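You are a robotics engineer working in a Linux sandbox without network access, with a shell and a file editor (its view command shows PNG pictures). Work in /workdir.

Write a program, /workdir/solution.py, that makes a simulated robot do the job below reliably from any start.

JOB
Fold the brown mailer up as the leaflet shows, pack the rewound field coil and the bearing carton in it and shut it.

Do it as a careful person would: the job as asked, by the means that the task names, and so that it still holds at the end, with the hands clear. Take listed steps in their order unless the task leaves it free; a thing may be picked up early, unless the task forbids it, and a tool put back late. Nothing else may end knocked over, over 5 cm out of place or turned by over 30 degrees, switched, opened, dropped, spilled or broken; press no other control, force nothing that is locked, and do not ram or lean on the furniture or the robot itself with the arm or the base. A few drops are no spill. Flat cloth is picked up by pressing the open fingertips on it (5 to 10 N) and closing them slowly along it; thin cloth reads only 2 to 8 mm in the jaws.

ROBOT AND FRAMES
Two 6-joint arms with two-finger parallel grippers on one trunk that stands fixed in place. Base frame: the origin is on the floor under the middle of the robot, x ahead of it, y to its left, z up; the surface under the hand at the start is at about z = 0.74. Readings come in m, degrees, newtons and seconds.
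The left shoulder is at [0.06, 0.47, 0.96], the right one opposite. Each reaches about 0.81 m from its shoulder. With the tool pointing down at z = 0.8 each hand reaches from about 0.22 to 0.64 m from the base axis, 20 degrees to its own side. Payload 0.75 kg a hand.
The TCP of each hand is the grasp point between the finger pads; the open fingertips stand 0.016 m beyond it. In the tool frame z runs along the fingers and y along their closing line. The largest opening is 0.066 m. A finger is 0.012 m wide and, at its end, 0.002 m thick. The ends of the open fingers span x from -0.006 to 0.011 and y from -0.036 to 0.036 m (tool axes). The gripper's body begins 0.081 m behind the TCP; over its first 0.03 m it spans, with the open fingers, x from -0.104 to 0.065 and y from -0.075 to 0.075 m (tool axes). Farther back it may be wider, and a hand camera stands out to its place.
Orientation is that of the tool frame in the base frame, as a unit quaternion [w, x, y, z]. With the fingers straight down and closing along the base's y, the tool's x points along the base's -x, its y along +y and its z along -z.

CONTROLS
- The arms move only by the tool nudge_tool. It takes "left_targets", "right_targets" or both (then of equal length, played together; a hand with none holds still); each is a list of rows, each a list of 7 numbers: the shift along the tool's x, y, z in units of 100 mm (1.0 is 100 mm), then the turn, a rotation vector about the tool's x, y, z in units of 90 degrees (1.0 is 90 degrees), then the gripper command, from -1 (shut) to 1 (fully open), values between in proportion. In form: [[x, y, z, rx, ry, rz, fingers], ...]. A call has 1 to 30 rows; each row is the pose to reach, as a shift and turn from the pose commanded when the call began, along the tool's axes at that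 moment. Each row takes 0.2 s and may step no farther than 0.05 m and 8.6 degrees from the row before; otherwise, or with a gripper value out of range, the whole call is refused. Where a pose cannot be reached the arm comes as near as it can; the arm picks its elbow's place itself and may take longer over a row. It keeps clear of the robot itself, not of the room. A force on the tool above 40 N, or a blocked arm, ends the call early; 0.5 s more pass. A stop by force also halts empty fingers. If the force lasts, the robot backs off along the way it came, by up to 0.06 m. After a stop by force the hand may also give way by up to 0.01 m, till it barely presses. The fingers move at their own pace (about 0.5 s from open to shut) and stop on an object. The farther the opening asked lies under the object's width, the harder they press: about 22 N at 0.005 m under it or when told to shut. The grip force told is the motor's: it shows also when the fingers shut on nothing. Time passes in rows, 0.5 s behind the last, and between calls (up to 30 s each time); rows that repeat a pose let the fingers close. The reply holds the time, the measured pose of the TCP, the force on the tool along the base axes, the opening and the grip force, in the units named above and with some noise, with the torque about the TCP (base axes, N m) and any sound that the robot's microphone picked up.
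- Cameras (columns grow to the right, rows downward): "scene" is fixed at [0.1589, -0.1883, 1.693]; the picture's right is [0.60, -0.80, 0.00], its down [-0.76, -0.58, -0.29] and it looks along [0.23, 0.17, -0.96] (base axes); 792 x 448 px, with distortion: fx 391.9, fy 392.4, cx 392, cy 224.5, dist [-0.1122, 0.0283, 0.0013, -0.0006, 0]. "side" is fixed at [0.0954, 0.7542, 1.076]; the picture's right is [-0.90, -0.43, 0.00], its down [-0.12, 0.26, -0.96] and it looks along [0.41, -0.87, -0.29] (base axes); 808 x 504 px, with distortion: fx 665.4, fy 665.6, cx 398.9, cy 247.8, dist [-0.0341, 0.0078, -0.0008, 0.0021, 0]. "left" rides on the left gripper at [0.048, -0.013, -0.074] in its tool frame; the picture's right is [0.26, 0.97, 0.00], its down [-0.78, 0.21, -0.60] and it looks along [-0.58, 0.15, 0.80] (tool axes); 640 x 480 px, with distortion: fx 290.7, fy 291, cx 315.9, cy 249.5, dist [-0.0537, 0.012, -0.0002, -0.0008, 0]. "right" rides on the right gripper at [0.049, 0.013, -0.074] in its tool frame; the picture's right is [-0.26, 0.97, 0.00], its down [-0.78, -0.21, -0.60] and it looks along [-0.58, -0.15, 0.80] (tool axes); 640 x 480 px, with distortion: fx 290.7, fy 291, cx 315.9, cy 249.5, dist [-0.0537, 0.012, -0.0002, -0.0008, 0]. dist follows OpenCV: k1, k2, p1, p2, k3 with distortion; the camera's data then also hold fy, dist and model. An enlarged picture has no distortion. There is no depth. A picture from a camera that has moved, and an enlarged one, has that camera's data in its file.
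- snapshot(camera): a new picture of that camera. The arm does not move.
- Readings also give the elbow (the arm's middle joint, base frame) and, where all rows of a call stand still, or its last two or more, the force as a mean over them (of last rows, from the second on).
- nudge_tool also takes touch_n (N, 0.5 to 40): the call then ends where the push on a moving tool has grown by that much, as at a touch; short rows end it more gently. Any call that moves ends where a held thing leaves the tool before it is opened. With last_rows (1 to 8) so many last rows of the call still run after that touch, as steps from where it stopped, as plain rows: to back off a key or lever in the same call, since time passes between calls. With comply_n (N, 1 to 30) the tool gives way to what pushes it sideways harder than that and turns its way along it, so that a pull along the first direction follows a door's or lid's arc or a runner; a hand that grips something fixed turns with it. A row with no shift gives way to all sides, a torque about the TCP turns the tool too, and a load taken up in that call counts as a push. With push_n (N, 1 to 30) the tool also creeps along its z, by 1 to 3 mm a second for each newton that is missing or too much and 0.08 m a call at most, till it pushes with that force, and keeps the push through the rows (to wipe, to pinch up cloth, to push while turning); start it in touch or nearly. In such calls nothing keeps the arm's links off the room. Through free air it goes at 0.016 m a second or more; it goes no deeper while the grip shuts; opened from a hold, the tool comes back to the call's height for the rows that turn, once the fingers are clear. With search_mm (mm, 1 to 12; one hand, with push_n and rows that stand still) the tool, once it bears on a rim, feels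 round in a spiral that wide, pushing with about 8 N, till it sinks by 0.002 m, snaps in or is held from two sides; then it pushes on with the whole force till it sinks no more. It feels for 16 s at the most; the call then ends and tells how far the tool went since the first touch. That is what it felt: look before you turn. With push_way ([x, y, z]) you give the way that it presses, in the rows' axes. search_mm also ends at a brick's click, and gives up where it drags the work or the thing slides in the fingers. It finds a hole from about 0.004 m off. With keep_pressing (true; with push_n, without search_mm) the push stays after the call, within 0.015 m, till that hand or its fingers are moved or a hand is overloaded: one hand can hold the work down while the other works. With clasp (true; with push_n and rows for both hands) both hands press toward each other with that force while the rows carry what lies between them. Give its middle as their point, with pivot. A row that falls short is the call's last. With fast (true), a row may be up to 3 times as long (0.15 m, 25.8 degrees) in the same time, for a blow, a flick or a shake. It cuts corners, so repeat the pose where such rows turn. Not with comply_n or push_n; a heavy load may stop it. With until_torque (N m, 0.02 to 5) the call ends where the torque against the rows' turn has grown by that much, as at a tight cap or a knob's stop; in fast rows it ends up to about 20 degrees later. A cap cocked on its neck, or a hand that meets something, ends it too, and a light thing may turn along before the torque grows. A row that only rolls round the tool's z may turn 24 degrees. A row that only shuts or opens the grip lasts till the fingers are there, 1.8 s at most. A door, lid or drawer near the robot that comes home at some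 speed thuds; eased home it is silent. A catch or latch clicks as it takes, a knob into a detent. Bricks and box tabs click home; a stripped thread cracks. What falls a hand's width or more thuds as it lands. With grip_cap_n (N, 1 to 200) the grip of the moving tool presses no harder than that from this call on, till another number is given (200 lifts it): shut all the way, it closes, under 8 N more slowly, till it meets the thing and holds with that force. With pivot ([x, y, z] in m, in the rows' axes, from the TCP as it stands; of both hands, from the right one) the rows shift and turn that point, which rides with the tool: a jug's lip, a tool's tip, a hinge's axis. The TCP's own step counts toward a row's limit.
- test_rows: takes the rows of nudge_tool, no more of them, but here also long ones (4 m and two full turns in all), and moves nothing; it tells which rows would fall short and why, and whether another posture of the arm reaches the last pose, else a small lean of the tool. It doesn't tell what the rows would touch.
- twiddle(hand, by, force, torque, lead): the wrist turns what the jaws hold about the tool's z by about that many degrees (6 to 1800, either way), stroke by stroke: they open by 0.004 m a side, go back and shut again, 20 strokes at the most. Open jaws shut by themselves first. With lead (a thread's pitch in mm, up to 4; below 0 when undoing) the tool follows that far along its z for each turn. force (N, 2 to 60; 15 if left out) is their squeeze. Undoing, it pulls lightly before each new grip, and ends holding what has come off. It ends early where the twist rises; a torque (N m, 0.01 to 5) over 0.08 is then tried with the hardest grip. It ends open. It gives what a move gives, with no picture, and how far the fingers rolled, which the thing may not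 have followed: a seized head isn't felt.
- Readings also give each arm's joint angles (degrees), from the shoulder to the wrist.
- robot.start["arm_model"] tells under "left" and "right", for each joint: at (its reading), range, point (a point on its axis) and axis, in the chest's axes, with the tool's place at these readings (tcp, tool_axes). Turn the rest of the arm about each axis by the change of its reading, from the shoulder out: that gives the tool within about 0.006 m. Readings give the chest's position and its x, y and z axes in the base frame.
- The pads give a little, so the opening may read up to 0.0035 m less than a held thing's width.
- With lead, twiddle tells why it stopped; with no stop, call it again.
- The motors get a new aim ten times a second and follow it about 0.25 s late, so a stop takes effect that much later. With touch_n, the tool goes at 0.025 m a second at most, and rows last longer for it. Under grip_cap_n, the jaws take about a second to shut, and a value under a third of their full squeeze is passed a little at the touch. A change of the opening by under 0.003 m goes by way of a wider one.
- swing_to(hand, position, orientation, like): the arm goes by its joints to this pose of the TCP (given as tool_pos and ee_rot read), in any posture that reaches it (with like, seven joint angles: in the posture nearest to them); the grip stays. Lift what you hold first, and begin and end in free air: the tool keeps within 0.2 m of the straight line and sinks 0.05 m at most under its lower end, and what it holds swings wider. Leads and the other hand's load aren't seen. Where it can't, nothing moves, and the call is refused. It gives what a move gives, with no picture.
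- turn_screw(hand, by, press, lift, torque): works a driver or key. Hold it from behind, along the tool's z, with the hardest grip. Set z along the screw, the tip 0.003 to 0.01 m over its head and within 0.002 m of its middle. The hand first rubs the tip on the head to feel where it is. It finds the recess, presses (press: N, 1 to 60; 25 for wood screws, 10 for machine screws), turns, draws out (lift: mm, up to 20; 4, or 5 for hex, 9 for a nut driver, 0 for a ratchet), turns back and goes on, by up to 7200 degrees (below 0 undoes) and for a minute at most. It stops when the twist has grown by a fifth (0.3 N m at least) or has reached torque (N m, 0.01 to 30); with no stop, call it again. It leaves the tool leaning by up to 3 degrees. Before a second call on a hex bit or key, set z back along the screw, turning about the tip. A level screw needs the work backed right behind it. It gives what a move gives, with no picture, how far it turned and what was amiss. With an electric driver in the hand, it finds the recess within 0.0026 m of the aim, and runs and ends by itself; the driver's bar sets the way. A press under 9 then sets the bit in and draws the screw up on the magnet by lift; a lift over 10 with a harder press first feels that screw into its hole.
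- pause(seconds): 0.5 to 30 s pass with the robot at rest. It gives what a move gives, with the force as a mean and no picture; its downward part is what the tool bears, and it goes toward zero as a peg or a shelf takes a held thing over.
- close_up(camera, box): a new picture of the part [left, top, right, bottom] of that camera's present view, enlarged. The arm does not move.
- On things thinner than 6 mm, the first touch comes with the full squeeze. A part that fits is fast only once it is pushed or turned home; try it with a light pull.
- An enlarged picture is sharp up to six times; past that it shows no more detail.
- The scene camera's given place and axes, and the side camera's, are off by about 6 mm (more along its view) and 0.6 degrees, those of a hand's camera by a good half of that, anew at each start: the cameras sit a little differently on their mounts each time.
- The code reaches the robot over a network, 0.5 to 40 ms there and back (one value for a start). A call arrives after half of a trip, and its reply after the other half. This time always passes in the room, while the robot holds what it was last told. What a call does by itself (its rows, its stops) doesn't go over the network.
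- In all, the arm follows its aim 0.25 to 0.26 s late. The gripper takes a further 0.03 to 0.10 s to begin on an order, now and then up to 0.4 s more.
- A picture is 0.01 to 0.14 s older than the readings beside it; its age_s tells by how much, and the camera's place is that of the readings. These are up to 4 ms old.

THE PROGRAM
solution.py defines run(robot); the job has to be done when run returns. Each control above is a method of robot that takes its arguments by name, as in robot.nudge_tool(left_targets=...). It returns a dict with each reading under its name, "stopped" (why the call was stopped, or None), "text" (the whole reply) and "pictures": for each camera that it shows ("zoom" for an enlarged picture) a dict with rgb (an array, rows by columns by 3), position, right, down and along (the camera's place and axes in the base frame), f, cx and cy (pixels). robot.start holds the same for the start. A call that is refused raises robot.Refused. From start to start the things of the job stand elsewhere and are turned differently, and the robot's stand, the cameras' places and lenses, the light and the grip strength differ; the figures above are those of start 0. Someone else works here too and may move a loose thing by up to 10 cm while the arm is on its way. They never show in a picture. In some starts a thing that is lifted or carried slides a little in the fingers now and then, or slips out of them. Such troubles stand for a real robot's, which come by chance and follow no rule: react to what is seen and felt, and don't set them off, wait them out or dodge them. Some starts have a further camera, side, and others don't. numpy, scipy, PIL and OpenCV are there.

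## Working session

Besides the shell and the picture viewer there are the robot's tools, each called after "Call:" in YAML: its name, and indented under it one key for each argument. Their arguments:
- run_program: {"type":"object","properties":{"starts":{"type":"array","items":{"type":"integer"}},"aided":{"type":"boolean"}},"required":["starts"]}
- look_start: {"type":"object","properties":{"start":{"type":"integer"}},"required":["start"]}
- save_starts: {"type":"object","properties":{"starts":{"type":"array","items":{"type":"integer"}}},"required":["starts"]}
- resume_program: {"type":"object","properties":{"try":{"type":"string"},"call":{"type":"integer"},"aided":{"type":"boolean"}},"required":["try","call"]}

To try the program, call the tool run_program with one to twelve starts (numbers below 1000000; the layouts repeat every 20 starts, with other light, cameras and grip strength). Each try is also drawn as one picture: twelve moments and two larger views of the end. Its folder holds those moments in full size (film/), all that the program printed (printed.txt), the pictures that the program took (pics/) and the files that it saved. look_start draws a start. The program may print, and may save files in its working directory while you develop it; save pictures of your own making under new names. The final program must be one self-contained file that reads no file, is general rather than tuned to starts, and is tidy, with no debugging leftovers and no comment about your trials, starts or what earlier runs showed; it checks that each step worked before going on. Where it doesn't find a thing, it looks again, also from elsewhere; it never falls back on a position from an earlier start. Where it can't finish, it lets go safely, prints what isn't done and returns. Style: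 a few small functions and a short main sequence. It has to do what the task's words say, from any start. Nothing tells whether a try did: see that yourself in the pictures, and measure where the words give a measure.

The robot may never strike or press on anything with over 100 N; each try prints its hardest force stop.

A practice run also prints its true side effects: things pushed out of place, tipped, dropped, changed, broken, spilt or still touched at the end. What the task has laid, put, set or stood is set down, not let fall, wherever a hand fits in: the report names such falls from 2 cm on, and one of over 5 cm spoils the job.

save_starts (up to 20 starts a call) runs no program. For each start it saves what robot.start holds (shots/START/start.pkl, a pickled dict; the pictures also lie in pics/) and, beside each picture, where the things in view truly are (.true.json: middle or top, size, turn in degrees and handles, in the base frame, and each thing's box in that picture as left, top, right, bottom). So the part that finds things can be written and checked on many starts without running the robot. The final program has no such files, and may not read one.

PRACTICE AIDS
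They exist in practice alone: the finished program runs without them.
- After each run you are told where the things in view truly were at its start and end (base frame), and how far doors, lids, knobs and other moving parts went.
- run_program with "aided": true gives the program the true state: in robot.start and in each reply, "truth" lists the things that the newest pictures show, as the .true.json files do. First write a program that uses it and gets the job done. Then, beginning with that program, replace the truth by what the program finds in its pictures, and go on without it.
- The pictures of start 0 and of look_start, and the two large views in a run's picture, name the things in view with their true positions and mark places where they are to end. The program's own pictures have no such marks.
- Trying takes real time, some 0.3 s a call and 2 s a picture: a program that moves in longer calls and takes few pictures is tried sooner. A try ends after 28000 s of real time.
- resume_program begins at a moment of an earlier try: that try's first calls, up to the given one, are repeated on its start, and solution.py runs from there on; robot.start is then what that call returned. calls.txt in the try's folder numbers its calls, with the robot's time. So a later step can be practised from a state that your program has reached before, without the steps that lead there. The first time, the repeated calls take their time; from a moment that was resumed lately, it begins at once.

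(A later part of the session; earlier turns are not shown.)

```bash
cd /workdir; head -30 runs/047*/printed.txt | cut -c1-200
```

```text
inferred {'front': 86, 'back': 88, 'right outer': 90}
353 t655 L26 tip(-91,150,110.5) e(-0.3,-0.0,-0.4) op50.2 | F=86 L=-1 T=57 ro=90 at=(351,40,0,h2,t0)
354 t657 L7 tip(-59,18,50.5) e(1.7,0.4,-0.3) op50.2 | B=90 rfe=90 ri=90
355 t658 L2 tip(-58,17,50.5) e(2.2,-1.1,-0.4) op2.4 | at=(353,40,0,h2,t0)
356 t659 L2 tip(-58,17,50.5) e(2.2,-1.1,-0.4) op2.4 | 
357 t660 L2 tip(-58,17,50.5) e(2.0,-0.7,-0.3) op2.4 | 
358 t661 L1 tip(-58,17,50.4) e(2.1,-0.5,-0.5) op2.4 | at=(353,40,1,h2,t0)
359 t667 R30 tip(96,-118,159.1) e(0.2,-1.2,-2.9) op65.7 | 
360 t668 R3 tip(69,-138,144.8) e(0.6,-1.1,-2.3) op65.7 | 
361 t670 R4 tip(58,-68,125.1) e(-2.3,-0.5,-1.9) op65.6 | rbe=90 rw=95 at=(353,41,1,h2,t0)
362 t672 R3 tip(42,-61,124.1) e(1.2,-1.0,-0.6) op60.3 | L=1 rw=101
363 t673 R3 tip(34,-58,118.2) e(3.0,-3.5,-3.3) op47.3 | L=5 rw=110
364 t675 R3 tip(36,-54,119.1) e(3.5,-3.0,-2.7) op43.2 | L=3 rw=120
365 t676 R3 tip(39,-51,120.4) e(3.7,-3.3,-1.9) op26.0 | L=6 rw=143 at=(352,41,1,h2,t1)
366 t678 R3 tip(44,-48,120.4) e(2.9,-3.5,-3.4) op26.0 | F=85 L=2 rw=145 at=(352,41,1,h2,t0)
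367 t679 R3 tip(49,-46,121.5) e(2.1,-2.9,-3.6) op17.1 | L=0 rw=160
368 t681 R2 tip(52,-44,122.1) e(-0.1,-1.4,-3.5) op14.4 | rw=164 at=(352,41,0,h2,t0)
369 t682 R2 tip(52,-43,122.4) e(-0.3,-0.5,-2.9) op7.6 | L=2 rw=172 at=(352,41,1,h2,t0)
370 t697 | L=0 at=(353,42,2,h3,t2)
371 t700 R10 tip(51,-142,144.6) e(2.1,-1.3,-2.6) op66.2 | F=84 L=1 rw=103 at=(353,42,0,h2,t0)
372 t701 L1 tip(-60,19,51.3) e(0.6,0.5,0.5) op2.4 | at=(353,42,1,h3,t1)
373 t702 L2 tip(-59,17,51.9) e(0.8,-0.9,1.1) op39.6 | at=(353,41,0,h3,t0)
374 t704 L7 tip(-89,148,109.0) e(-3.6,-1.0,-1.9) op39.6 | 
375 t710 L30 tip(-23,202,131.4) e(-1.3,1.4,-0.5) op65.5 R30 tip(33,-275,141.2) e(-0.5,0.4,0.1) op66.2 | 
376 t713 L10 tip(6,233,144.0) e(-1.7,0.7,-0.7) op65.5 R10 tip(-14,-272,145.1) e(-2.2,0.1,0.4) op66.2 | 
== wingR 376 lfe=90 lw=91 lo=90 lt=83 li=96 rw=103 rt=89 at=(353,41,0,h3,t0)
inferred {'front': 84, 'back': 88, 'right outer': 89}
379 t719 R28 tip(29,-186,195.8) e(0.9,1.4,-0.5) op36.0 | 
380 t721 R5 tip(28,-67,195.1) e(0.6,0.2,-1.2) op36.0 | 
381 t722 R2 tip(29,-66,193.5) e(1.3,0.7,-2.7) op2.0 | L=-1 T=56 at=(354,41,0,h3,t0)
```

```bash
cd /workdir && ls && wc -l src/*.py && cat src/a_arm.py
```

```text
__pycache__
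kin.py
last.sh
mk.py
mont.py
old
pics
rep.py
runs
shots
sim.py
solution.py
src
start0
tmp
vis0.py
  302 src/a_arm.py
   86 src/b_box.py
  282 src/d_ops.py
  130 src/e_close.py
   70 src/y_dev.py
   26 src/z_steps.py
  896 total
"""Fold the brown mailer, pack the field coil and the bearing carton in it, and shut it.

Lengths are in mm. The mailer's frame has its origin under the middle of the floor panel, u toward
the lid, v to the left and z up. Moves are written for the left hand and mirrored for the right.
"""
from collections import namedtuple

import cv2
import numpy as np
from scipy.ndimage import map_coordinates
from scipy.optimize import least_squares
from scipy.spatial.transform import Rotation

rad = np.radians
X, Y, Z = np.eye(3)


class Trouble(Exception):
    """A step that could not be done."""


def turn(vector):
    return Rotation.from_rotvec(vector).as_matrix()


def rotvec(matrix):
    return Rotation.from_matrix(matrix).as_rotvec()


def about(axis, degrees):
    return turn(np.multiply(axis, rad(degrees)))


def cos(degrees):
    return np.cos(rad(degrees))


def sin(degrees):
    return np.sin(rad(degrees))


# ---------------------------------------------------------------- arms

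UPPER_ARM, FOREARM, HAND = np.array([59.55, 0, 300]), 300, 199.8
LIMITS = rad([[-175, -104, 18, -175, -105, -175], [175, 70, 178, 175, 126, 175]])
STIFFNESS = 1000 * np.array([43, 265, 227, 10.4, 60, 10.4])
TIP = np.array([2.5, 0, 15.3])
OPEN = 66
MIDDLE = np.array([350, 0, 850])

# A tool's place and axes, the jaws' opening, and the force and torque that the tool is to exert there.
Pose = namedtuple("Pose", "place axes grip load", defaults=[np.zeros(6)])


def chain(side, q):
    """The tool's place and axes, and each joint's place and axis."""
    shoulder = np.array([60, 470 * side, 960])
    waist = turn(Z * q[0])
    upper = waist @ turn(Y * q[1])
    fore = upper @ turn(Y * q[2])
    rolled = fore @ turn(Z * q[3])
    tool = rolled @ turn(Y * q[4]) @ turn(Z * q[5])
    elbow = shoulder + upper @ UPPER_ARM
    wrist = elbow + fore[:, 2] * FOREARM
    places = np.array([shoulder, shoulder, elbow, wrist, wrist, wrist])
    axes = np.array([Z, waist[:, 1], waist[:, 1], fore[:, 2], rolled[:, 1], tool[:, 2]])
    return wrist + tool[:, 2] * HAND, tool, places, axes


def forward(side, q):
    return chain(side, q)[:2]


def jacobian(side, q):
    p, _, places, axes = chain(side, q)
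    return np.vstack([np.cross(axes, p - places).T, axes.T])


def inverse(side, p, R, near):
    """The joint angles for a pose; of the wrist's two postures, the one nearer to `near`."""
    w = p - R[:, 2] * HAND - [60, 470 * side, 960]
    upper, kink = np.linalg.norm(UPPER_ARM), np.arctan2(UPPER_ARM[0], UPPER_ARM[2])
    bend = np.arccos(np.clip((w @ w - upper ** 2 - FOREARM ** 2) / (2 * upper * FOREARM), -1, 1))
    waist = np.arctan2(w[1], w[0])
    lift = np.arctan2(np.hypot(*w[:2]), w[2]) - np.arctan2(FOREARM * np.sin(bend), upper + FOREARM * np.cos(bend))
    W = (turn(Z * waist) @ turn(Y * (lift + bend))).T @ R
    postures = [np.array([waist, lift - kink, bend + kink, np.arctan2(s * W[1, 2], s * W[0, 2]),
                          s * np.arccos(np.clip(W[2, 2], -1, 1)), np.arctan2(s * W[2, 1], -s * W[2, 0])]) for s in (1, -1)]
    return min(postures, key=lambda q: np.linalg.norm(q - near))


def gap(a, b):
    """Shift and turn that lead from pose b to pose a."""
    return np.r_[a[0] - b[0], rotvec(a[1] @ b[1].T)]


class Arm:
    """One arm, with a running estimate of how its soft joints trail their commands.

    The estimate holds the error of the remembered command (6 numbers), each joint's friction
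    band (6) and steady lag (6), and what the arm's weight adds to lag (3) and band (2).
    """

    def __init__(self, name, reply):
        self.name, self.side = name, 1 if name == "left" else -1
        self.offset, self.way, self.grip = np.zeros(6), np.zeros(6), OPEN
        self.state = np.r_[np.zeros(6), rad([.15, .7, .45, .25, .2, .2]), np.zeros(11)]
        self.doubt = np.diag(rad([0] * 6 + [.06, .2, .15, .1, .1, .1, .05, .2, .15, .05, .1, .05,
                                            .5, .3, .2, .2, .2]) ** 2)
        self.read(reply)
        self.restart()

    def read(self, reply):
        q = rad(np.delete(reply[self.name + "_joint angles"], 2)) * [self.side * -1, 1, 1, self.side * -1, 1, self.side * -1]
        told = (1000 * np.array(reply[self.name + "_tool_pos"]),
                Rotation.from_quat(np.roll(reply[self.name + "_ee_rot"], -1)).as_matrix())
        weight = np.array([10] * 3 + [1000] * 3)
        self.q = q + np.linalg.lstsq(np.vstack([jacobian(self.side, q) * weight[:, None], 2000 * np.eye(6)]),
                                     np.r_[gap(told, forward(self.side, q)) * weight, np.zeros(6)], rcond=None)[0]
        self.opening = 1000 * reply[self.name + "_opening"]

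    def restart(self):
        """Take up from where the arm stands, as the robot does after a stop."""
        self.goal, self.sent, self.load = self.q.copy(), forward(self.side, self.q), np.zeros(6)
        self.shift(np.zeros(3))

    def shift(self, miss):
        """Put a miss down to the remembered command, which is in doubt from then on."""
        self.sent = self.sent[0] + miss, self.sent[1]
        self.doubt[:6], self.doubt[:, :6] = 0, 0
        self.doubt[:6, :6] = np.diag([4] * 3 + [.01] * 3) ** 2

    def lag_terms(self, q, way):
        p, R, places, axes = chain(self.side, q)
        lever = -np.cross(axes, p - 120 * R[:, 2] - places)[:, 2] / [1, 500, 300, 1, 80, 1]
        weight = np.zeros((6, 5))
        weight[[1, 2, 4], [0, 1, 2]] = lever[[1, 2, 4]]
        weight[[1, 2], [3, 4]] = way[1:3] * (1 - abs(lever[1:3]))
        return np.hstack([-np.diag(way), np.eye(6), weight])

    def command(self, q, way, load):
        """Joint command under which the arm comes to q and exerts this load there."""
        return q - self.lag_terms(q, way) @ self.state[6:] + jacobian(self.side, q).T @ load / STIFFNESS

    def learn(self, before):
        """Kalman update from a stop in free air."""
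        moved = ((abs(self.q - before) > rad(.1)) | ((self.goal - self.q) * self.way > 0)) & (self.way != 0)
        here, J = forward(self.side, self.q), jacobian(self.side, self.q)
        carry = np.eye(6)
        carry[:3, 3:] = np.cross(here[0] - MIDDLE, np.eye(3))
        H = np.hstack([carry, J @ self.lag_terms(self.q, self.way)])
        noise = J * (rad([.05, .12, .1, .12, .1, .12]) * np.where(moved, 1, 8)) ** 2 @ J.T
        self.doubt += np.diag(rad([0] * 6 + [.005] * 6 + [.01, .03, .03, .02, .02, .02] + [0] * 5) ** 2)
        gain = self.doubt @ H.T @ np.linalg.inv(H @ self.doubt @ H.T + noise + np.diag([.2] * 3 + [.001] * 3) ** 2)
        self.state += gain @ (gap(here, self.sent) - H @ self.state)
        self.doubt -= gain @ H @ self.doubt
        fix = carry @ self.state[:6]
        self.sent = self.sent[0] + fix[:3], turn(fix[3:]) @ self.sent[1]
        self.state[:6] = 0

    def joints(self, pose, near):
        q = inverse(self.side, *pose[:2], near) - self.offset
        if (q < LIMITS[0]).any() or (q > LIMITS[1]).any():
            raise Trouble(f"a place is out of the {self.name} arm's reach")
        return q

    def actual(self):
        return Pose(*forward(self.side, self.q + self.offset), self.grip, self.load)

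    def aim(self):
        return Pose(*forward(self.side, self.goal + self.offset), self.grip, self.load)

    def line(self, poses, step):
        """Joint rows along straight lines through the poses."""
        rows, q, (p0, R0, _, f0) = [], self.goal, self.aim()
        for p, R, g, f in poses:
            w = rotvec(R0.T @ R)
            n = max(1, int(np.ceil(max(np.linalg.norm(p - p0) / step, np.linalg.norm(w) / rad(7.5)) - .01)))
            for t in np.arange(1, n + 1) / n:
                q = self.joints((p0 + (p - p0) * t, R0 @ turn(w * t)), q)
                rows.append((q, g, f0 + (f - f0) * t))
            p0, R0, f0 = p, R, f
        return rows


class Rig:
    """Both arms: turns lists of poses into calls of the robot."""

    def __init__(self, robot):
        self.robot, self.reply = robot, robot.start
        self.left, self.right = Arm("left", robot.start), Arm("right", robot.start)

    def take(self, reply):
        self.reply = reply
        self.left.read(reply)
        self.right.read(reply)

    def send(self, plans, **options):
        """Play rows of (command, goal, way, grip, load), cut up into the steps that the robot takes."""
        rows, last = [], {arm: inverse(arm.side, *arm.sent, arm.goal) for arm in plans}
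        for k in range(max(map(len, plans.values()))):
            row = {arm: plan[min(k, len(plan) - 1)] for arm, plan in plans.items()}
            steps = [gap(forward(arm.side, row[arm][0]), forward(arm.side, last[arm])) for arm in plans]
            n = max(1, *(int(np.ceil(max(np.linalg.norm(s[:3]) / 46, np.linalg.norm(s[3:]) / rad(8.1)))) for s in steps))
            rows += [{arm: (last[arm] + (row[arm][0] - last[arm]) * j / n, *row[arm][1:]) for arm in plans}
                     for j in range(1, n + 1)]
            last = {arm: row[arm][0] for arm in plans}
        for first in range(0, len(rows), 30):
            targets = {arm.name + "_targets": [] for arm in plans}
            for arm in plans:
                p0, R0 = arm.sent
                for row in rows[first:first + 30]:
                    command, arm.goal, arm.way, arm.grip, arm.load = row[arm]
                    p, R = arm.sent = forward(arm.side, command)
                    targets[arm.name + "_targets"].append(
                        np.r_[R0.T @ (p - p0) / 100, rotvec(R0.T @ R) / rad(90), np.clip(2 * arm.grip / OPEN - 1, -1, 1)].tolist())
            self.take(self.robot.nudge_tool(**targets, **options))
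            short = [why for key, why in self.reply.items() if "out of reach" in key]
            if short or self.reply["stopped"]:
                for arm in plans:
                    arm.restart()
                if short:
                    raise Trouble(f"a move fell short: {short[0]}")
                return False
        return True

    def play(self, paths, rest=False, free=False, **options):
        """Follow joint rows. rest: end with the joints' friction unloaded; free: the path ends in
        free air, where lag can be learned."""
        plans = {}
        for arm, rows in paths.items():
            way, mark, plans[arm] = arm.way, arm.q, []
            for q, grip, load in rows + rows[-1:] * free:
                moves = abs(q - mark) > rad(.04)
                way, mark = np.where(moves, np.sign(q - mark), way), np.where(moves, q, mark)
                plans[arm].append((arm.command(q, way, load), q, way, grip, load))
            if rest:
                plans[arm].append((arm.command(q, 0 * way, load), q, 0 * way, grip, load))
        before = {arm: arm.q for arm in paths}
        done = self.send(plans, **options)
        for arm in paths if done and free else ():
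            arm.learn(before[arm])
        return done

    def move(self, arm, *poses, step=40, **options):
        return self.play({arm: arm.line(poses, step)}, **options)

    def swing(self, targets, flipped=()):
        """Go through free air by the joints, both arms at once if both are given. The arms named
        in `flipped` end with the wrist bent upward."""
        paths = {}
        for arm, pose in targets.items():
            q = arm.joints(pose, np.eye(6)[4] * (-999 if arm in flipped else 999))
            steps = jacobian(arm.side, (q + arm.goal) / 2) @ (q - arm.goal)
            n = 1 + int(max(np.linalg.norm(steps[:3]) / 42, np.linalg.norm(steps[3:]) / rad(7.4)))
            share = np.tile(np.arange(1, n + 1)[:, None] / n, 6)
            if q[4] * arm.goal[4] < 0:  # the forearm must not roll while the wrist passes through straight
                before, at, after = np.sort(np.clip((rad([-16, 0, 16]) - arm.goal[4]) / (q - arm.goal)[4], .01, .99))
                share[:, 3] = np.interp(share[:, 3], [0, before, after, 1], [0, at, at, 1])
            paths[arm] = [(arm.goal + (q - arm.goal) * row, pose.grip, pose.load) for row in share]
        return self.play(paths, free=True, grip_cap_n=200)

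    def reach(self, arm, *poses, within=.8, step=40):
        """Move through free air and trim the last pose until the arm truly stands there."""
        self.move(arm, *poses, step=step, free=True)
        for _ in range(3):
            if np.linalg.norm(arm.actual()[0] - poses[-1][0]) < within:
                break
            self.move(arm, poses[-1], free=True)

    def steer(self, paths, step=6, most=14):
        """Move against the card's springs, and add to the commands till the hands are as low as they should be."""
        added = dict.fromkeys(paths, 0)
        for _ in range(5):
            if self.play({arm: arm.line(poses, step) for arm, poses in paths.items()}):
                high = {arm: (arm.actual().place - poses[-1].place)[2] for arm, poses in paths.items()}
                if max(map(abs, high.values())) < 2:
                    return
                for arm in paths:
                    added[arm] += high[arm]
                    arm.shift(high[arm] * Z)
                if max(added.values()) > most:
                    raise Trouble("something is in the hand's way")
            paths = {arm: poses[-1:] for arm, poses in paths.items()}

    def press(self, arm, load):
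        """Exert another load where the arm stands."""
        return self.send({arm: [(arm.command(arm.goal, np.zeros(6), load), arm.goal, np.zeros(6), arm.grip, load)]})

    def jaws(self, arm, opening, **options):
        """Move the fingers alone, and wait till they stand."""
        for _ in range(4):
            before = arm.opening
            self.take(self.robot.nudge_tool(**{arm.name + "_targets": [[0] * 6 + [2 * opening / OPEN - 1]] * 2}, **options))
            arm.grip = opening
            if self.reply["stopped"]:
                arm.restart()
            if abs(arm.opening - before) < .5 or abs(arm.opening - opening) < 1:
                break

    def wait(self, seconds):
        self.take(self.robot.pause(seconds=seconds))
```

```bash
cd /workdir && cat src/b_box.py src/d_ops.py
```

```text
# ---------------------------------------------------------------- the mailer

CARD = 3
EAR = [(59.6, 90), (118, 90), (116, 116.7), (101, 142), (63.5, 142), (59.6, 139)]
WING = [(123, 82), (222.5, 82), (203.5, 136), (169, 136), (153, 125), (138, 112), (128.5, 99.5), (124.5, 90)]
TUCK = [(228.6, 77.5), (266, 77.5), (274, 76), (280.4, 71.5), (284.9, 65), (286.5, 57)]


def band(u0, u1, v0, v1):
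    return [(u0, v0), (u1, v0), (u1, v1), (u0, v1)]


def die_cut():
    """Each panel's parent, a point on its crease, the crease's axis and its outline on the flat blank."""
    panels = {"floor": (None, (0, 0), X, band(-56.5, 56.5, -93.3, 93.3)),
              "front": ("floor", (-56.5, 0), Y, band(-119.5, -56.5, -90, 90)),
              "back": ("floor", (56.5, 0), -Y, band(56.5, 119.5, -90, 90)),
              "lid": ("back", (119.5, 0), -Y, band(119.5, 228.6, -82, 82)),
              "tuck": ("lid", (228.6, 0), -Y, [(u, -v) for u, v in TUCK] + TUCK[::-1])}
    for name, s in ("left ", 1), ("right ", -1):
        for part, parent, v, outline in (
                ("front ear", "front", 90, [(-u, v) for u, v in EAR[::-1]]), ("back ear", "back", 90, EAR),
                ("wing", "lid", 82, WING), ("outer", "floor", 93.3, band(-58, 58, 93.3, 156.3)),
                ("top", name + "outer", 156.3, band(-54, 54, 156.3, 163.1)),
                ("inner", name + "top", 163.1, [(-54, 163.1), (54, 163.1), (51, 224.2), (-51, 224.2)])):
            panels[name + part] = parent, (0, s * v), s * X, [(a, s * b) for a, b in outline[::s]]
    return panels


PANELS = die_cut()


def unfold(folds, R=np.eye(3), p=np.zeros(3)):
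    """For each panel, the turn and shift that carry it from the flat blank to its place."""
    frames = {None: (R, p)}
    for name, (parent, point, axis, _) in PANELS.items():
        R, p = frames[parent]
        folded = R @ about(axis, folds[name])
        frames[name] = folded, p + (R - folded) @ np.r_[point, CARD / 2]
    return frames


class Mailer:
    """Where the mailer lies and how far each crease is folded (degrees)."""

    def __init__(self, origin, heading):
        self.origin, self.heading, self.folds = np.array(origin, float), heading, dict.fromkeys(PANELS, 0.)

    def frames(self):
        return unfold(self.folds, about(Z, self.heading), self.origin)

    def fold(self, arm, part):
        return self.folds[part if part in PANELS else f"{arm.name} {part}"]

    def local(self, arm, shift):
        """A shift in the base frame, as it is given for the left side."""
        return about(Z, -self.heading) @ shift * [1, arm.side, 1]

    def spot(self, arm, point, folds):
        """Where a point of the flat blank comes under these folds, and which way the card faces there.

        The point lies on the last panel named, and is given for the left side."""
        names = [part if part in PANELS else "left " + part for part in folds]
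        present = {name: self.folds[name.replace("left", arm.name)] for name in PANELS}
        R, p = unfold(present | dict(zip(names, folds.values())))[names[-1]]
        return R @ point + p, R[:, 2]

    def tipped(self, pose, point, axis, angle):
        """Where a hand that holds the mailer goes when the mailer is turned about a line."""
        M = about(Z, self.heading)
        centre, R = self.origin + M @ point, about(M @ axis / np.linalg.norm(axis), angle)
        return pose._replace(place=centre + R @ (pose.place - centre), axes=R @ pose.axes)

    def pose(self, arm, place, roll, lean=0, pitch=0, grip=0, finger=0, force=(0, 0, 0), skew=0, yaw=0):
        """The pose that puts a fingertip at a place given for the left side.

        The hand, pointing down, has its camera at the bearing `roll` from u; then it leans
        toward its own side and pitches toward the robot. finger: 1 or -1 along the left
        tool's y, or 0 for midway between both.
        """
        s, M = arm.side, about(Z, self.heading)
        R = M @ about(Z, s * yaw) @ about(Y, -pitch) @ about(X, -s * lean) @ about(Z, s * roll) @ np.diag([1, -1, -1]) @ about(Y, skew)
        tip, force = R @ (TIP + Y * s * finger * grip / 2), M @ np.multiply(force, [1, s, 1])
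        return Pose(self.origin + M @ np.multiply(place, [1, s, 1]) - tip, R, grip, np.r_[force, np.cross(tip, force)])


# ---------------------------------------------------------------- moves

FRICTION = .5


def home(arm):
    """Beside the mailer, with the hand's camera looking at it."""
    return Pose(np.array([350, 20 + 250 * arm.side, 900.]), about(Z, 90 * arm.side) @ np.diag([1, -1, -1]), OPEN)


def retire(rig, *arms):
    rig.swing({arm: home(arm) for arm in arms})


def back_off(rig, arm, *shifts, grip=None):
    """Stop pressing and go through shifts given for the left side."""
    p, R, g, _ = arm.aim()
    rig.move(arm, *[Pose(p + np.multiply(shift, [1, arm.side, 1]), R, g if grip is None else grip)
                    for shift in ((0, 0, 0), *shifts)], grip_cap_n=200)


def moment(length, angle, rest=0):
    """The moment (N mm) with which a crease resists at an angle."""
    return .92 * length * np.clip((angle - rest) / (13 + .75 * max(rest, 0)), 0, 1)


def hold(rig, box, arm, place, roll, lean, pitch=0, force=(0, 0, -14), above=90, grip=0):
    """Press the card on the table with the closed fingertips."""
    def at(height, force=(0, 0, 0)):
        return box.pose(arm, (*place, CARD + 5 * sin(lean) + height), roll, lean, pitch, grip, force=force)
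    rig.swing({arm: at(above)})
    rig.move(arm, at(7), free=True)
    rig.move(arm, at(2), at(0, (0, 0, -6)), rest=True)
    rig.press(arm, at(0, force).load)


def drag(rig, box, origin, heading):
    """Slide the blank over the table under the fingertips of both hands."""
    arms, start, turned = (rig.left, rig.right), box.origin, box.heading

    def at(arm, height, press=0):
        return box.pose(arm, (20, 130, CARD + 1 + height), 90, 15, force=-press * Z)
    rig.swing({arm: at(arm, 60) for arm in arms})
    rig.play({arm: arm.line([at(arm, 8)], 30) for arm in arms}, free=True)
    rig.play({arm: arm.line([at(arm, 0, 7)], 4) for arm in arms}, rest=True)
    poses = {arm: [] for arm in arms}
    for t in np.linspace(0, 1, 2 + int(np.linalg.norm(origin - start) / 10 + abs(heading - turned) / 3))[1:]:
        box.origin, box.heading = start + (origin - start) * t, turned + (heading - turned) * t
        for arm in arms:
            poses[arm].append(at(arm, 0, 7))
    for _ in range(4):
        behind = {arm: (at(arm, 0).place - arm.actual().place) * [1, 1, 0] for arm in arms}
        if max(map(np.linalg.norm, behind.values())) < 3:
            break
        pull = {arm: FRICTION * 7 * way / max(np.linalg.norm(way), 3) + (0 if len(poses[arm]) > 1 else way / 4) for arm, way in behind.items()}
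        rig.play({arm: arm.line([p._replace(load=p.load + np.r_[pull[arm], 0, 0, 0]) for p in poses[arm]], 30) for arm in arms})
        poses = {arm: [at(arm, 0, 7)] for arm in arms}
    rig.play({arm: arm.line([at(arm, 0), at(arm, 3), at(arm, 60)], 30) for arm in arms})
    retire(rig, *arms)


def start_front(rig, box):
    """Tip up the flat front wall: one finger stands on its crease, the other bears on its notch.

    The outer finger closes while it hovers just over the table, and is then seated on the table
    to get hold of the whole edge.
    """
    arm = rig.left

    def at(tilt, press=0, height=0, grip=0):
        pose = box.pose(arm, (-48, 0, CARD + height), 90, 0, -tilt, grip or arm.opening, 1, -press * Z)
        couple = moment(180, tilt + 3) if tilt > 0 else -press * 30
        return pose._replace(grip=grip, load=pose.load + np.r_[0, 0, 0, about(Z, box.heading) @ Y * couple * (press > 0)])
    rig.swing({arm: at(-2.1, 0, 50, OPEN)})
    rig.reach(arm, at(-2.1, 0, 25, OPEN), at(-2.1, 0, 6, OPEN), step=12, within=1.4)
    rig.move(arm, at(-2.1, 10, 3, OPEN), at(-2.1, 10, 0, OPEN), rest=True)
    rig.jaws(arm, 0, grip_cap_n=4)
    rig.move(arm, at(-3.6, 20), rest=True)
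    rig.move(arm, at(3, 20), grip_cap_n=12)
    if arm.opening > 45:
        rig.move(arm, *[at(tilt, 15) for tilt in np.linspace(9, 38, 6)])
    if arm.opening > 42:
        loose = at(38, 0, 1, min(arm.opening + 7, OPEN))
        rig.move(arm, loose, loose, grip_cap_n=200)
    back_off(rig, arm, (0, 0, 8), (15, 0, 80))
    retire(rig, arm)


def fold_front(rig, box):
    """Push the front wall up and far over, so that it springs back to upright."""
    left, right, start = rig.left, rig.right, box.folds["front"]
    depth = min(63 * sin(start) - 3.5, 10)

    def at(angle, spring=0, away=(0, 0, 0)):
        along, out = np.array([-cos(angle), 0, sin(angle)]), np.array([-sin(angle), 0, -cos(angle)])
        tip = np.array([-56.5, 30, 1.5]) + 63 * along + 1.5 * out - depth * (Z if angle < 90 else along)
        slope = np.interp(angle, [10, 45, 90, 150], [25, 15, -20, -65])
        force = np.array([cos(slope), 0, sin(slope)]) * spring / np.interp(angle, [90, 100], [63, 63 - depth]) / sin(angle + slope)
        return box.pose(left, tip + away, 90, np.interp(angle, [30, 100], [10, 22]), 3, OPEN, -1, force)
    hold(rig, box, right, (32, 10), 270, 30, force=(-1, 0, -14))
    rig.swing({left: at(start, 0, (-7, 20, 60))})
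    rig.reach(left, at(start, 0, (-7, 0, 15)), at(start, 0, (-7, 0, 0)), step=15, within=1.5)
    for part in np.array_split(np.linspace(start, 147, 28), 7):
        rig.move(left, *[at(a, moment(180, a + 3, start)) for a in part])
    rig.wait(12)
    rig.move(left, *[at(a, moment(180, a, 88)) for a in np.linspace(140, 80, 8)], at(80, 0, (-6, 20, 40)))
    back_off(rig, right, (0, 30, 90))
    retire(rig, left, right)


def pinch_front(rig, box, arm, v, roll, lean):
    """Take the front wall by its top, coming from the robot's side; returns the hand's pose."""
    place, _ = box.spot(arm, (-106, v, 1.5), {"front": np.clip(box.folds["front"], 80, 100)})

    def at(*away):
        return box.pose(arm, place + away, roll, lean, 4, 50)
    rig.swing({arm: at(-30, 150 - v, 60)})
    rig.reach(arm, at(-30, 0, 30), at(-6, 0, 22), at(0, 0, 0), within=2.5)
    rig.jaws(arm, 0)
    if arm.opening < 1.5:
        raise Trouble("the fingers missed the front wall")
    return at(0, 0, 0)._replace(grip=0)


def let_go(rig, arm):
    back_off(rig, arm)
    rig.jaws(arm, 40)
    back_off(rig, arm, (0, 0, 22), (-30, 0, 30), (-30, 130, 60))


def behind_lid(box, arm, angle, radius, lean, skew, grip, spring=0, away=(0, 0, 0)):
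    """The hand lies across the lid's edge, with one fingertip on its outer face."""
    along, out = np.array([cos(angle), 0, sin(angle)]), np.array([sin(angle), 0, -cos(angle)])
    return box.pose(arm, [56.5, 70, 0] + radius * along + away, 180, lean, angle + 3, grip, 1, -out * spring / radius, skew)


def start_back(rig, box):
    """Get a finger under the lid, and push the back wall upright."""
    left, right = rig.left, rig.right

    def at(angle, rest=None, away=(0, 0, 0)):
        lean, skew, grip = (np.interp(angle, [5, 25, 45, 65], row) for row in ([60, 78, 88, 92], [0, 5, 10, 10], [OPEN, OPEN, 46, 46]))
        return behind_lid(box, right, angle, 90, lean, skew, grip, 0 if rest is None else moment(180, angle, rest), away)
    rig.swing({right: at(5, away=(0, 100, 80))}, [right])
    rig.move(right, at(5, away=(0, 80, 20)), free=True)
    held = pinch_front(rig, box, left, -50, 90, 12)
    rig.move(left, *[box.tipped(held, (51, 224, 0), (-232, 164, 0), a) for a in (6, 13)])
    rig.move(right, at(5, away=(0, 45, 8)), at(5), step=20)
    rig.move(left, *[box.tipped(held, (51, 224, 0), (-232, 164, 0), a) for a in (6, 2)])
    let_go(rig, left)
    hold(rig, box, left, (-18, -30), 0, 15, 12, above=95)
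    rig.move(right, *[at(a, 0) for a in np.linspace(10, 104, 20)])
    rig.wait(5)
    rig.move(right, *[at(a, 55) for a in np.linspace(96, 50, 7)], at(50, away=(0, 100, 10)))
    back_off(rig, left, (0, 10, 20), (-10, 110, 100))
    retire(rig, left, right)


def fold_back(rig, box):
    """Push the back wall far over, holding the mailer by its left side, clear of the lid's way."""
    left, right, start = rig.left, rig.right, box.folds["back"]

    def at(angle, rest=None, away=(0, 0, 0)):
        lean, skew = np.interp(angle, [55, 90, 148], [98, 104, 130]), np.interp(angle, [90, 135], [20, 0])
        return behind_lid(box, right, angle, np.interp(angle, [65, 130], [86, 68]), lean, skew, 46, 0 if rest is None else moment(180, angle, rest), away)
    hold(rig, box, left, (0, 180), 270, 20, grip=OPEN)
    rig.swing({right: at(start - 12, away=(0, 110, 50))}, [right])
    rig.move(right, at(start - 12, away=(0, 80, 10)), at(start - 10), free=True)
    for part in np.array_split(np.linspace(start, 148, 20), 4):
        rig.move(right, *[at(a, start) for a in part])
    rig.wait(12)
    rig.move(right, *[at(a, 88) for a in np.linspace(144, 78, 10)], at(78, away=(0, 100, 15)))
    back_off(rig, left, (0, 0, 90))
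    retire(rig, left, right)


def fold_ears(rig, box, arm, holder):
    """Sweep one side's ears far inward, so that they spring back in line with the floor's edge."""
    hold(rig, box, holder, (-15, 25), 0, 15, 12, above=95)
    for wall, way in ("back", 1), ("front", -1):
        start = box.fold(arm, wall + " ear")

        def at(angle, rest=None, away=(0, 0, 0), height=40):
            place, inward = box.spot(arm, (way * (56.5 + height), 131, -3), {wall: 88, wall + " ear": angle})
            force, swung = 0 if rest is None else moment(50, angle, rest) / 41, way * np.interp(angle, [0, 120], [0, 1])
            return box.pose(arm, place + away, 90 + 10 * swung, 45 + 5 * (abs(swung) + swung), force=force * inward, yaw=22 * swung)
        if start < 78:
            rig.swing({arm: at(start - 25, away=(0, 45, 80))}, [arm])
            rig.move(arm, at(start - 25, away=(0, 40, 30)), at(start - 25, away=(0, 20, 5)), at(start - 20), free=True)
            for part in np.array_split(np.linspace(start, 148, 20), 3):
                rig.move(arm, *[at(a, start, height=min(40, 52 - a / 6)) for a in part])
            rig.wait(10)
            rig.move(arm, *[at(a, 88, height=17 + a / 15) for a in np.linspace(140, 72, 7)], at(72, away=(0, 55, 25)))
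    back_off(rig, holder, (0, 10, 20), (-10, 110, 100))
    retire(rig, arm, holder)


def square_back(rig, box):
    """Push the back wall upright again, till its ears stand on the floor."""
    left, right, start = rig.left, rig.right, box.folds["back"]

    def at(angle, spring=0, away=(0, 0, 0)):
        return behind_lid(box, right, angle, 90, 88, 10, 46, spring, away)
    hold(rig, box, left, (-18, -30), 0, 15, 12, above=95)
    rig.swing({right: at(start - 10, away=(0, 110, 50))}, [right])
    rig.move(right, at(start - 10, away=(0, 80, 10)), at(start - 10), free=True)
    rig.move(right, at(85, 40), at(100, 80))
    rig.wait(3)
    rig.move(right, at(78), at(78, away=(0, 100, 15)))
    back_off(rig, left, (0, 10, 20), (-10, 110, 100))
    retire(rig, left, right)


def on_inner_wall(box, arm, outer, bend, off=0):
    """A spot on the inner wall's outer face, and the force that holds the creases there."""
    place, inward = box.spot(arm, (-12, 208, -off), {"outer": outer, "top": bend, "inner": bend})
    return place, inward * moment(108, bend) / 47


def bear_down(rig, arm, held):
    rig.move(arm, held, rest=True)
    rig.press(arm, np.r_[-12 * Z, 0, 0, 0])


def start_side(rig, box, arm, holder):
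    """Tip the mailer, get a finger under one side, and curl that side up."""
    def at(outer, push=1, away=(0, 0, 0)):
        place, force = on_inner_wall(box, arm, outer, np.interp(outer, [0, 45, 75, 90], [0, 12, 30, 42]))
        place = place + np.interp(outer, [24, 40], [1, 0]) * np.array([0, -4, -8]) + away
        return box.pose(arm, place, 0, np.interp(outer, [30, 80], [55, 42]), 3, np.interp(outer, [45, 85], [OPEN, 45]), -1, push * force)
    held = pinch_front(rig, box, holder, 50, 270, 25)
    rig.swing({arm: at(24, 0, (0, 75, 50))}, [arm])
    rig.move(arm, at(24, 0, (0, 75, 5)), free=True)
    tilted = box.tipped(held, (51, -224 * arm.side, 0), (arm.side, .6, 0), 12.5)
    rig.move(holder, tilted)
    rig.move(arm, at(24, 0), step=20)
    bear_down(rig, holder, held)
    for part in np.array_split(np.linspace(26, 96, 18), 3):
        rig.move(arm, *[at(a) for a in part])
    rig.move(arm, *[at(a, 0) for a in np.linspace(84, 42, 7)], at(42, 0, (0, 45, 20)), at(42, 0, (0, 60, 70)))


def fold_side(rig, box, arm, holder):
    """Roll the inner wall over the ears, and squeeze it against the outer wall till its tabs are home.

    The inner finger starts by the crease and slides toward the edge, which draws the outer wall
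    upright; the outer finger then backs that wall."""
    def at(v, z, lean, grip, force=(0, 0)):
        return box.pose(arm, (-12, v, z), 0, lean, 8, grip, 1, (0, *force))

    def rolling(angle):
        radius = np.interp(angle, [0, 70], [24, 46])
        v, z = 85.5 - radius * cos(angle), 67 - radius * sin(angle)
        grip = 95 - v + np.interp(angle, [0, 15, 70, 90], [4, 2, 1, -2])
        return at(v, z, np.interp(angle, [0, 45], [8, 0]), grip, (0, -2 * cos(angle)))
    rig.swing({arm: at(185, 135, 10, OPEN)})
    rig.move(arm, at(180, 68, 10, OPEN), free=True)
    rig.move(arm, at(140, 72, 10, OPEN, (-1, 0)), at(110, 80, 10, OPEN, (-1.5, 0)), at(75, 81, 10, OPEN, (-2, -1)),
             at(66, 74, 9, 50, (-2, -2)), step=12)
    for part in np.array_split(np.linspace(5, 78, 10), 3):
        rig.move(arm, *map(rolling, part))
    def astride(lean, grip, v=90, z=12, force=0):
        return box.pose(arm, (-12, v, z), 0, lean, 8, grip, force=(0, 0, force))
    rig.move(arm, astride(-5, 28, 83))
    rig.move(arm, astride(-3, 20, 85), astride(0, 10, 88), astride(4, 0), astride(6, 0))
    rig.jaws(arm, 0)
    rig.move(arm, astride(0, 0))
    rig.move(arm, astride(-5, 0))
    rig.move(arm, astride(-9, 0))
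    rig.move(arm, astride(0, 0))
    back_off(rig, arm, grip=30)
    rig.jaws(arm, 30)
    back_off(rig, arm, (0, 0, 80))
    rig.move(arm, at(88, 76, 0, 0), free=True)
    rig.move(arm, at(88, 67, 0, 0, (0, -5)))
    rig.move(arm, at(88, 66, 0, 0, (0, -12)))
    rig.move(arm, at(88, 65, 0, 0, (0, -18)))
    back_off(rig, arm, (0, 0, 40))
    let_go(rig, holder)
    retire(rig, arm, holder)
```

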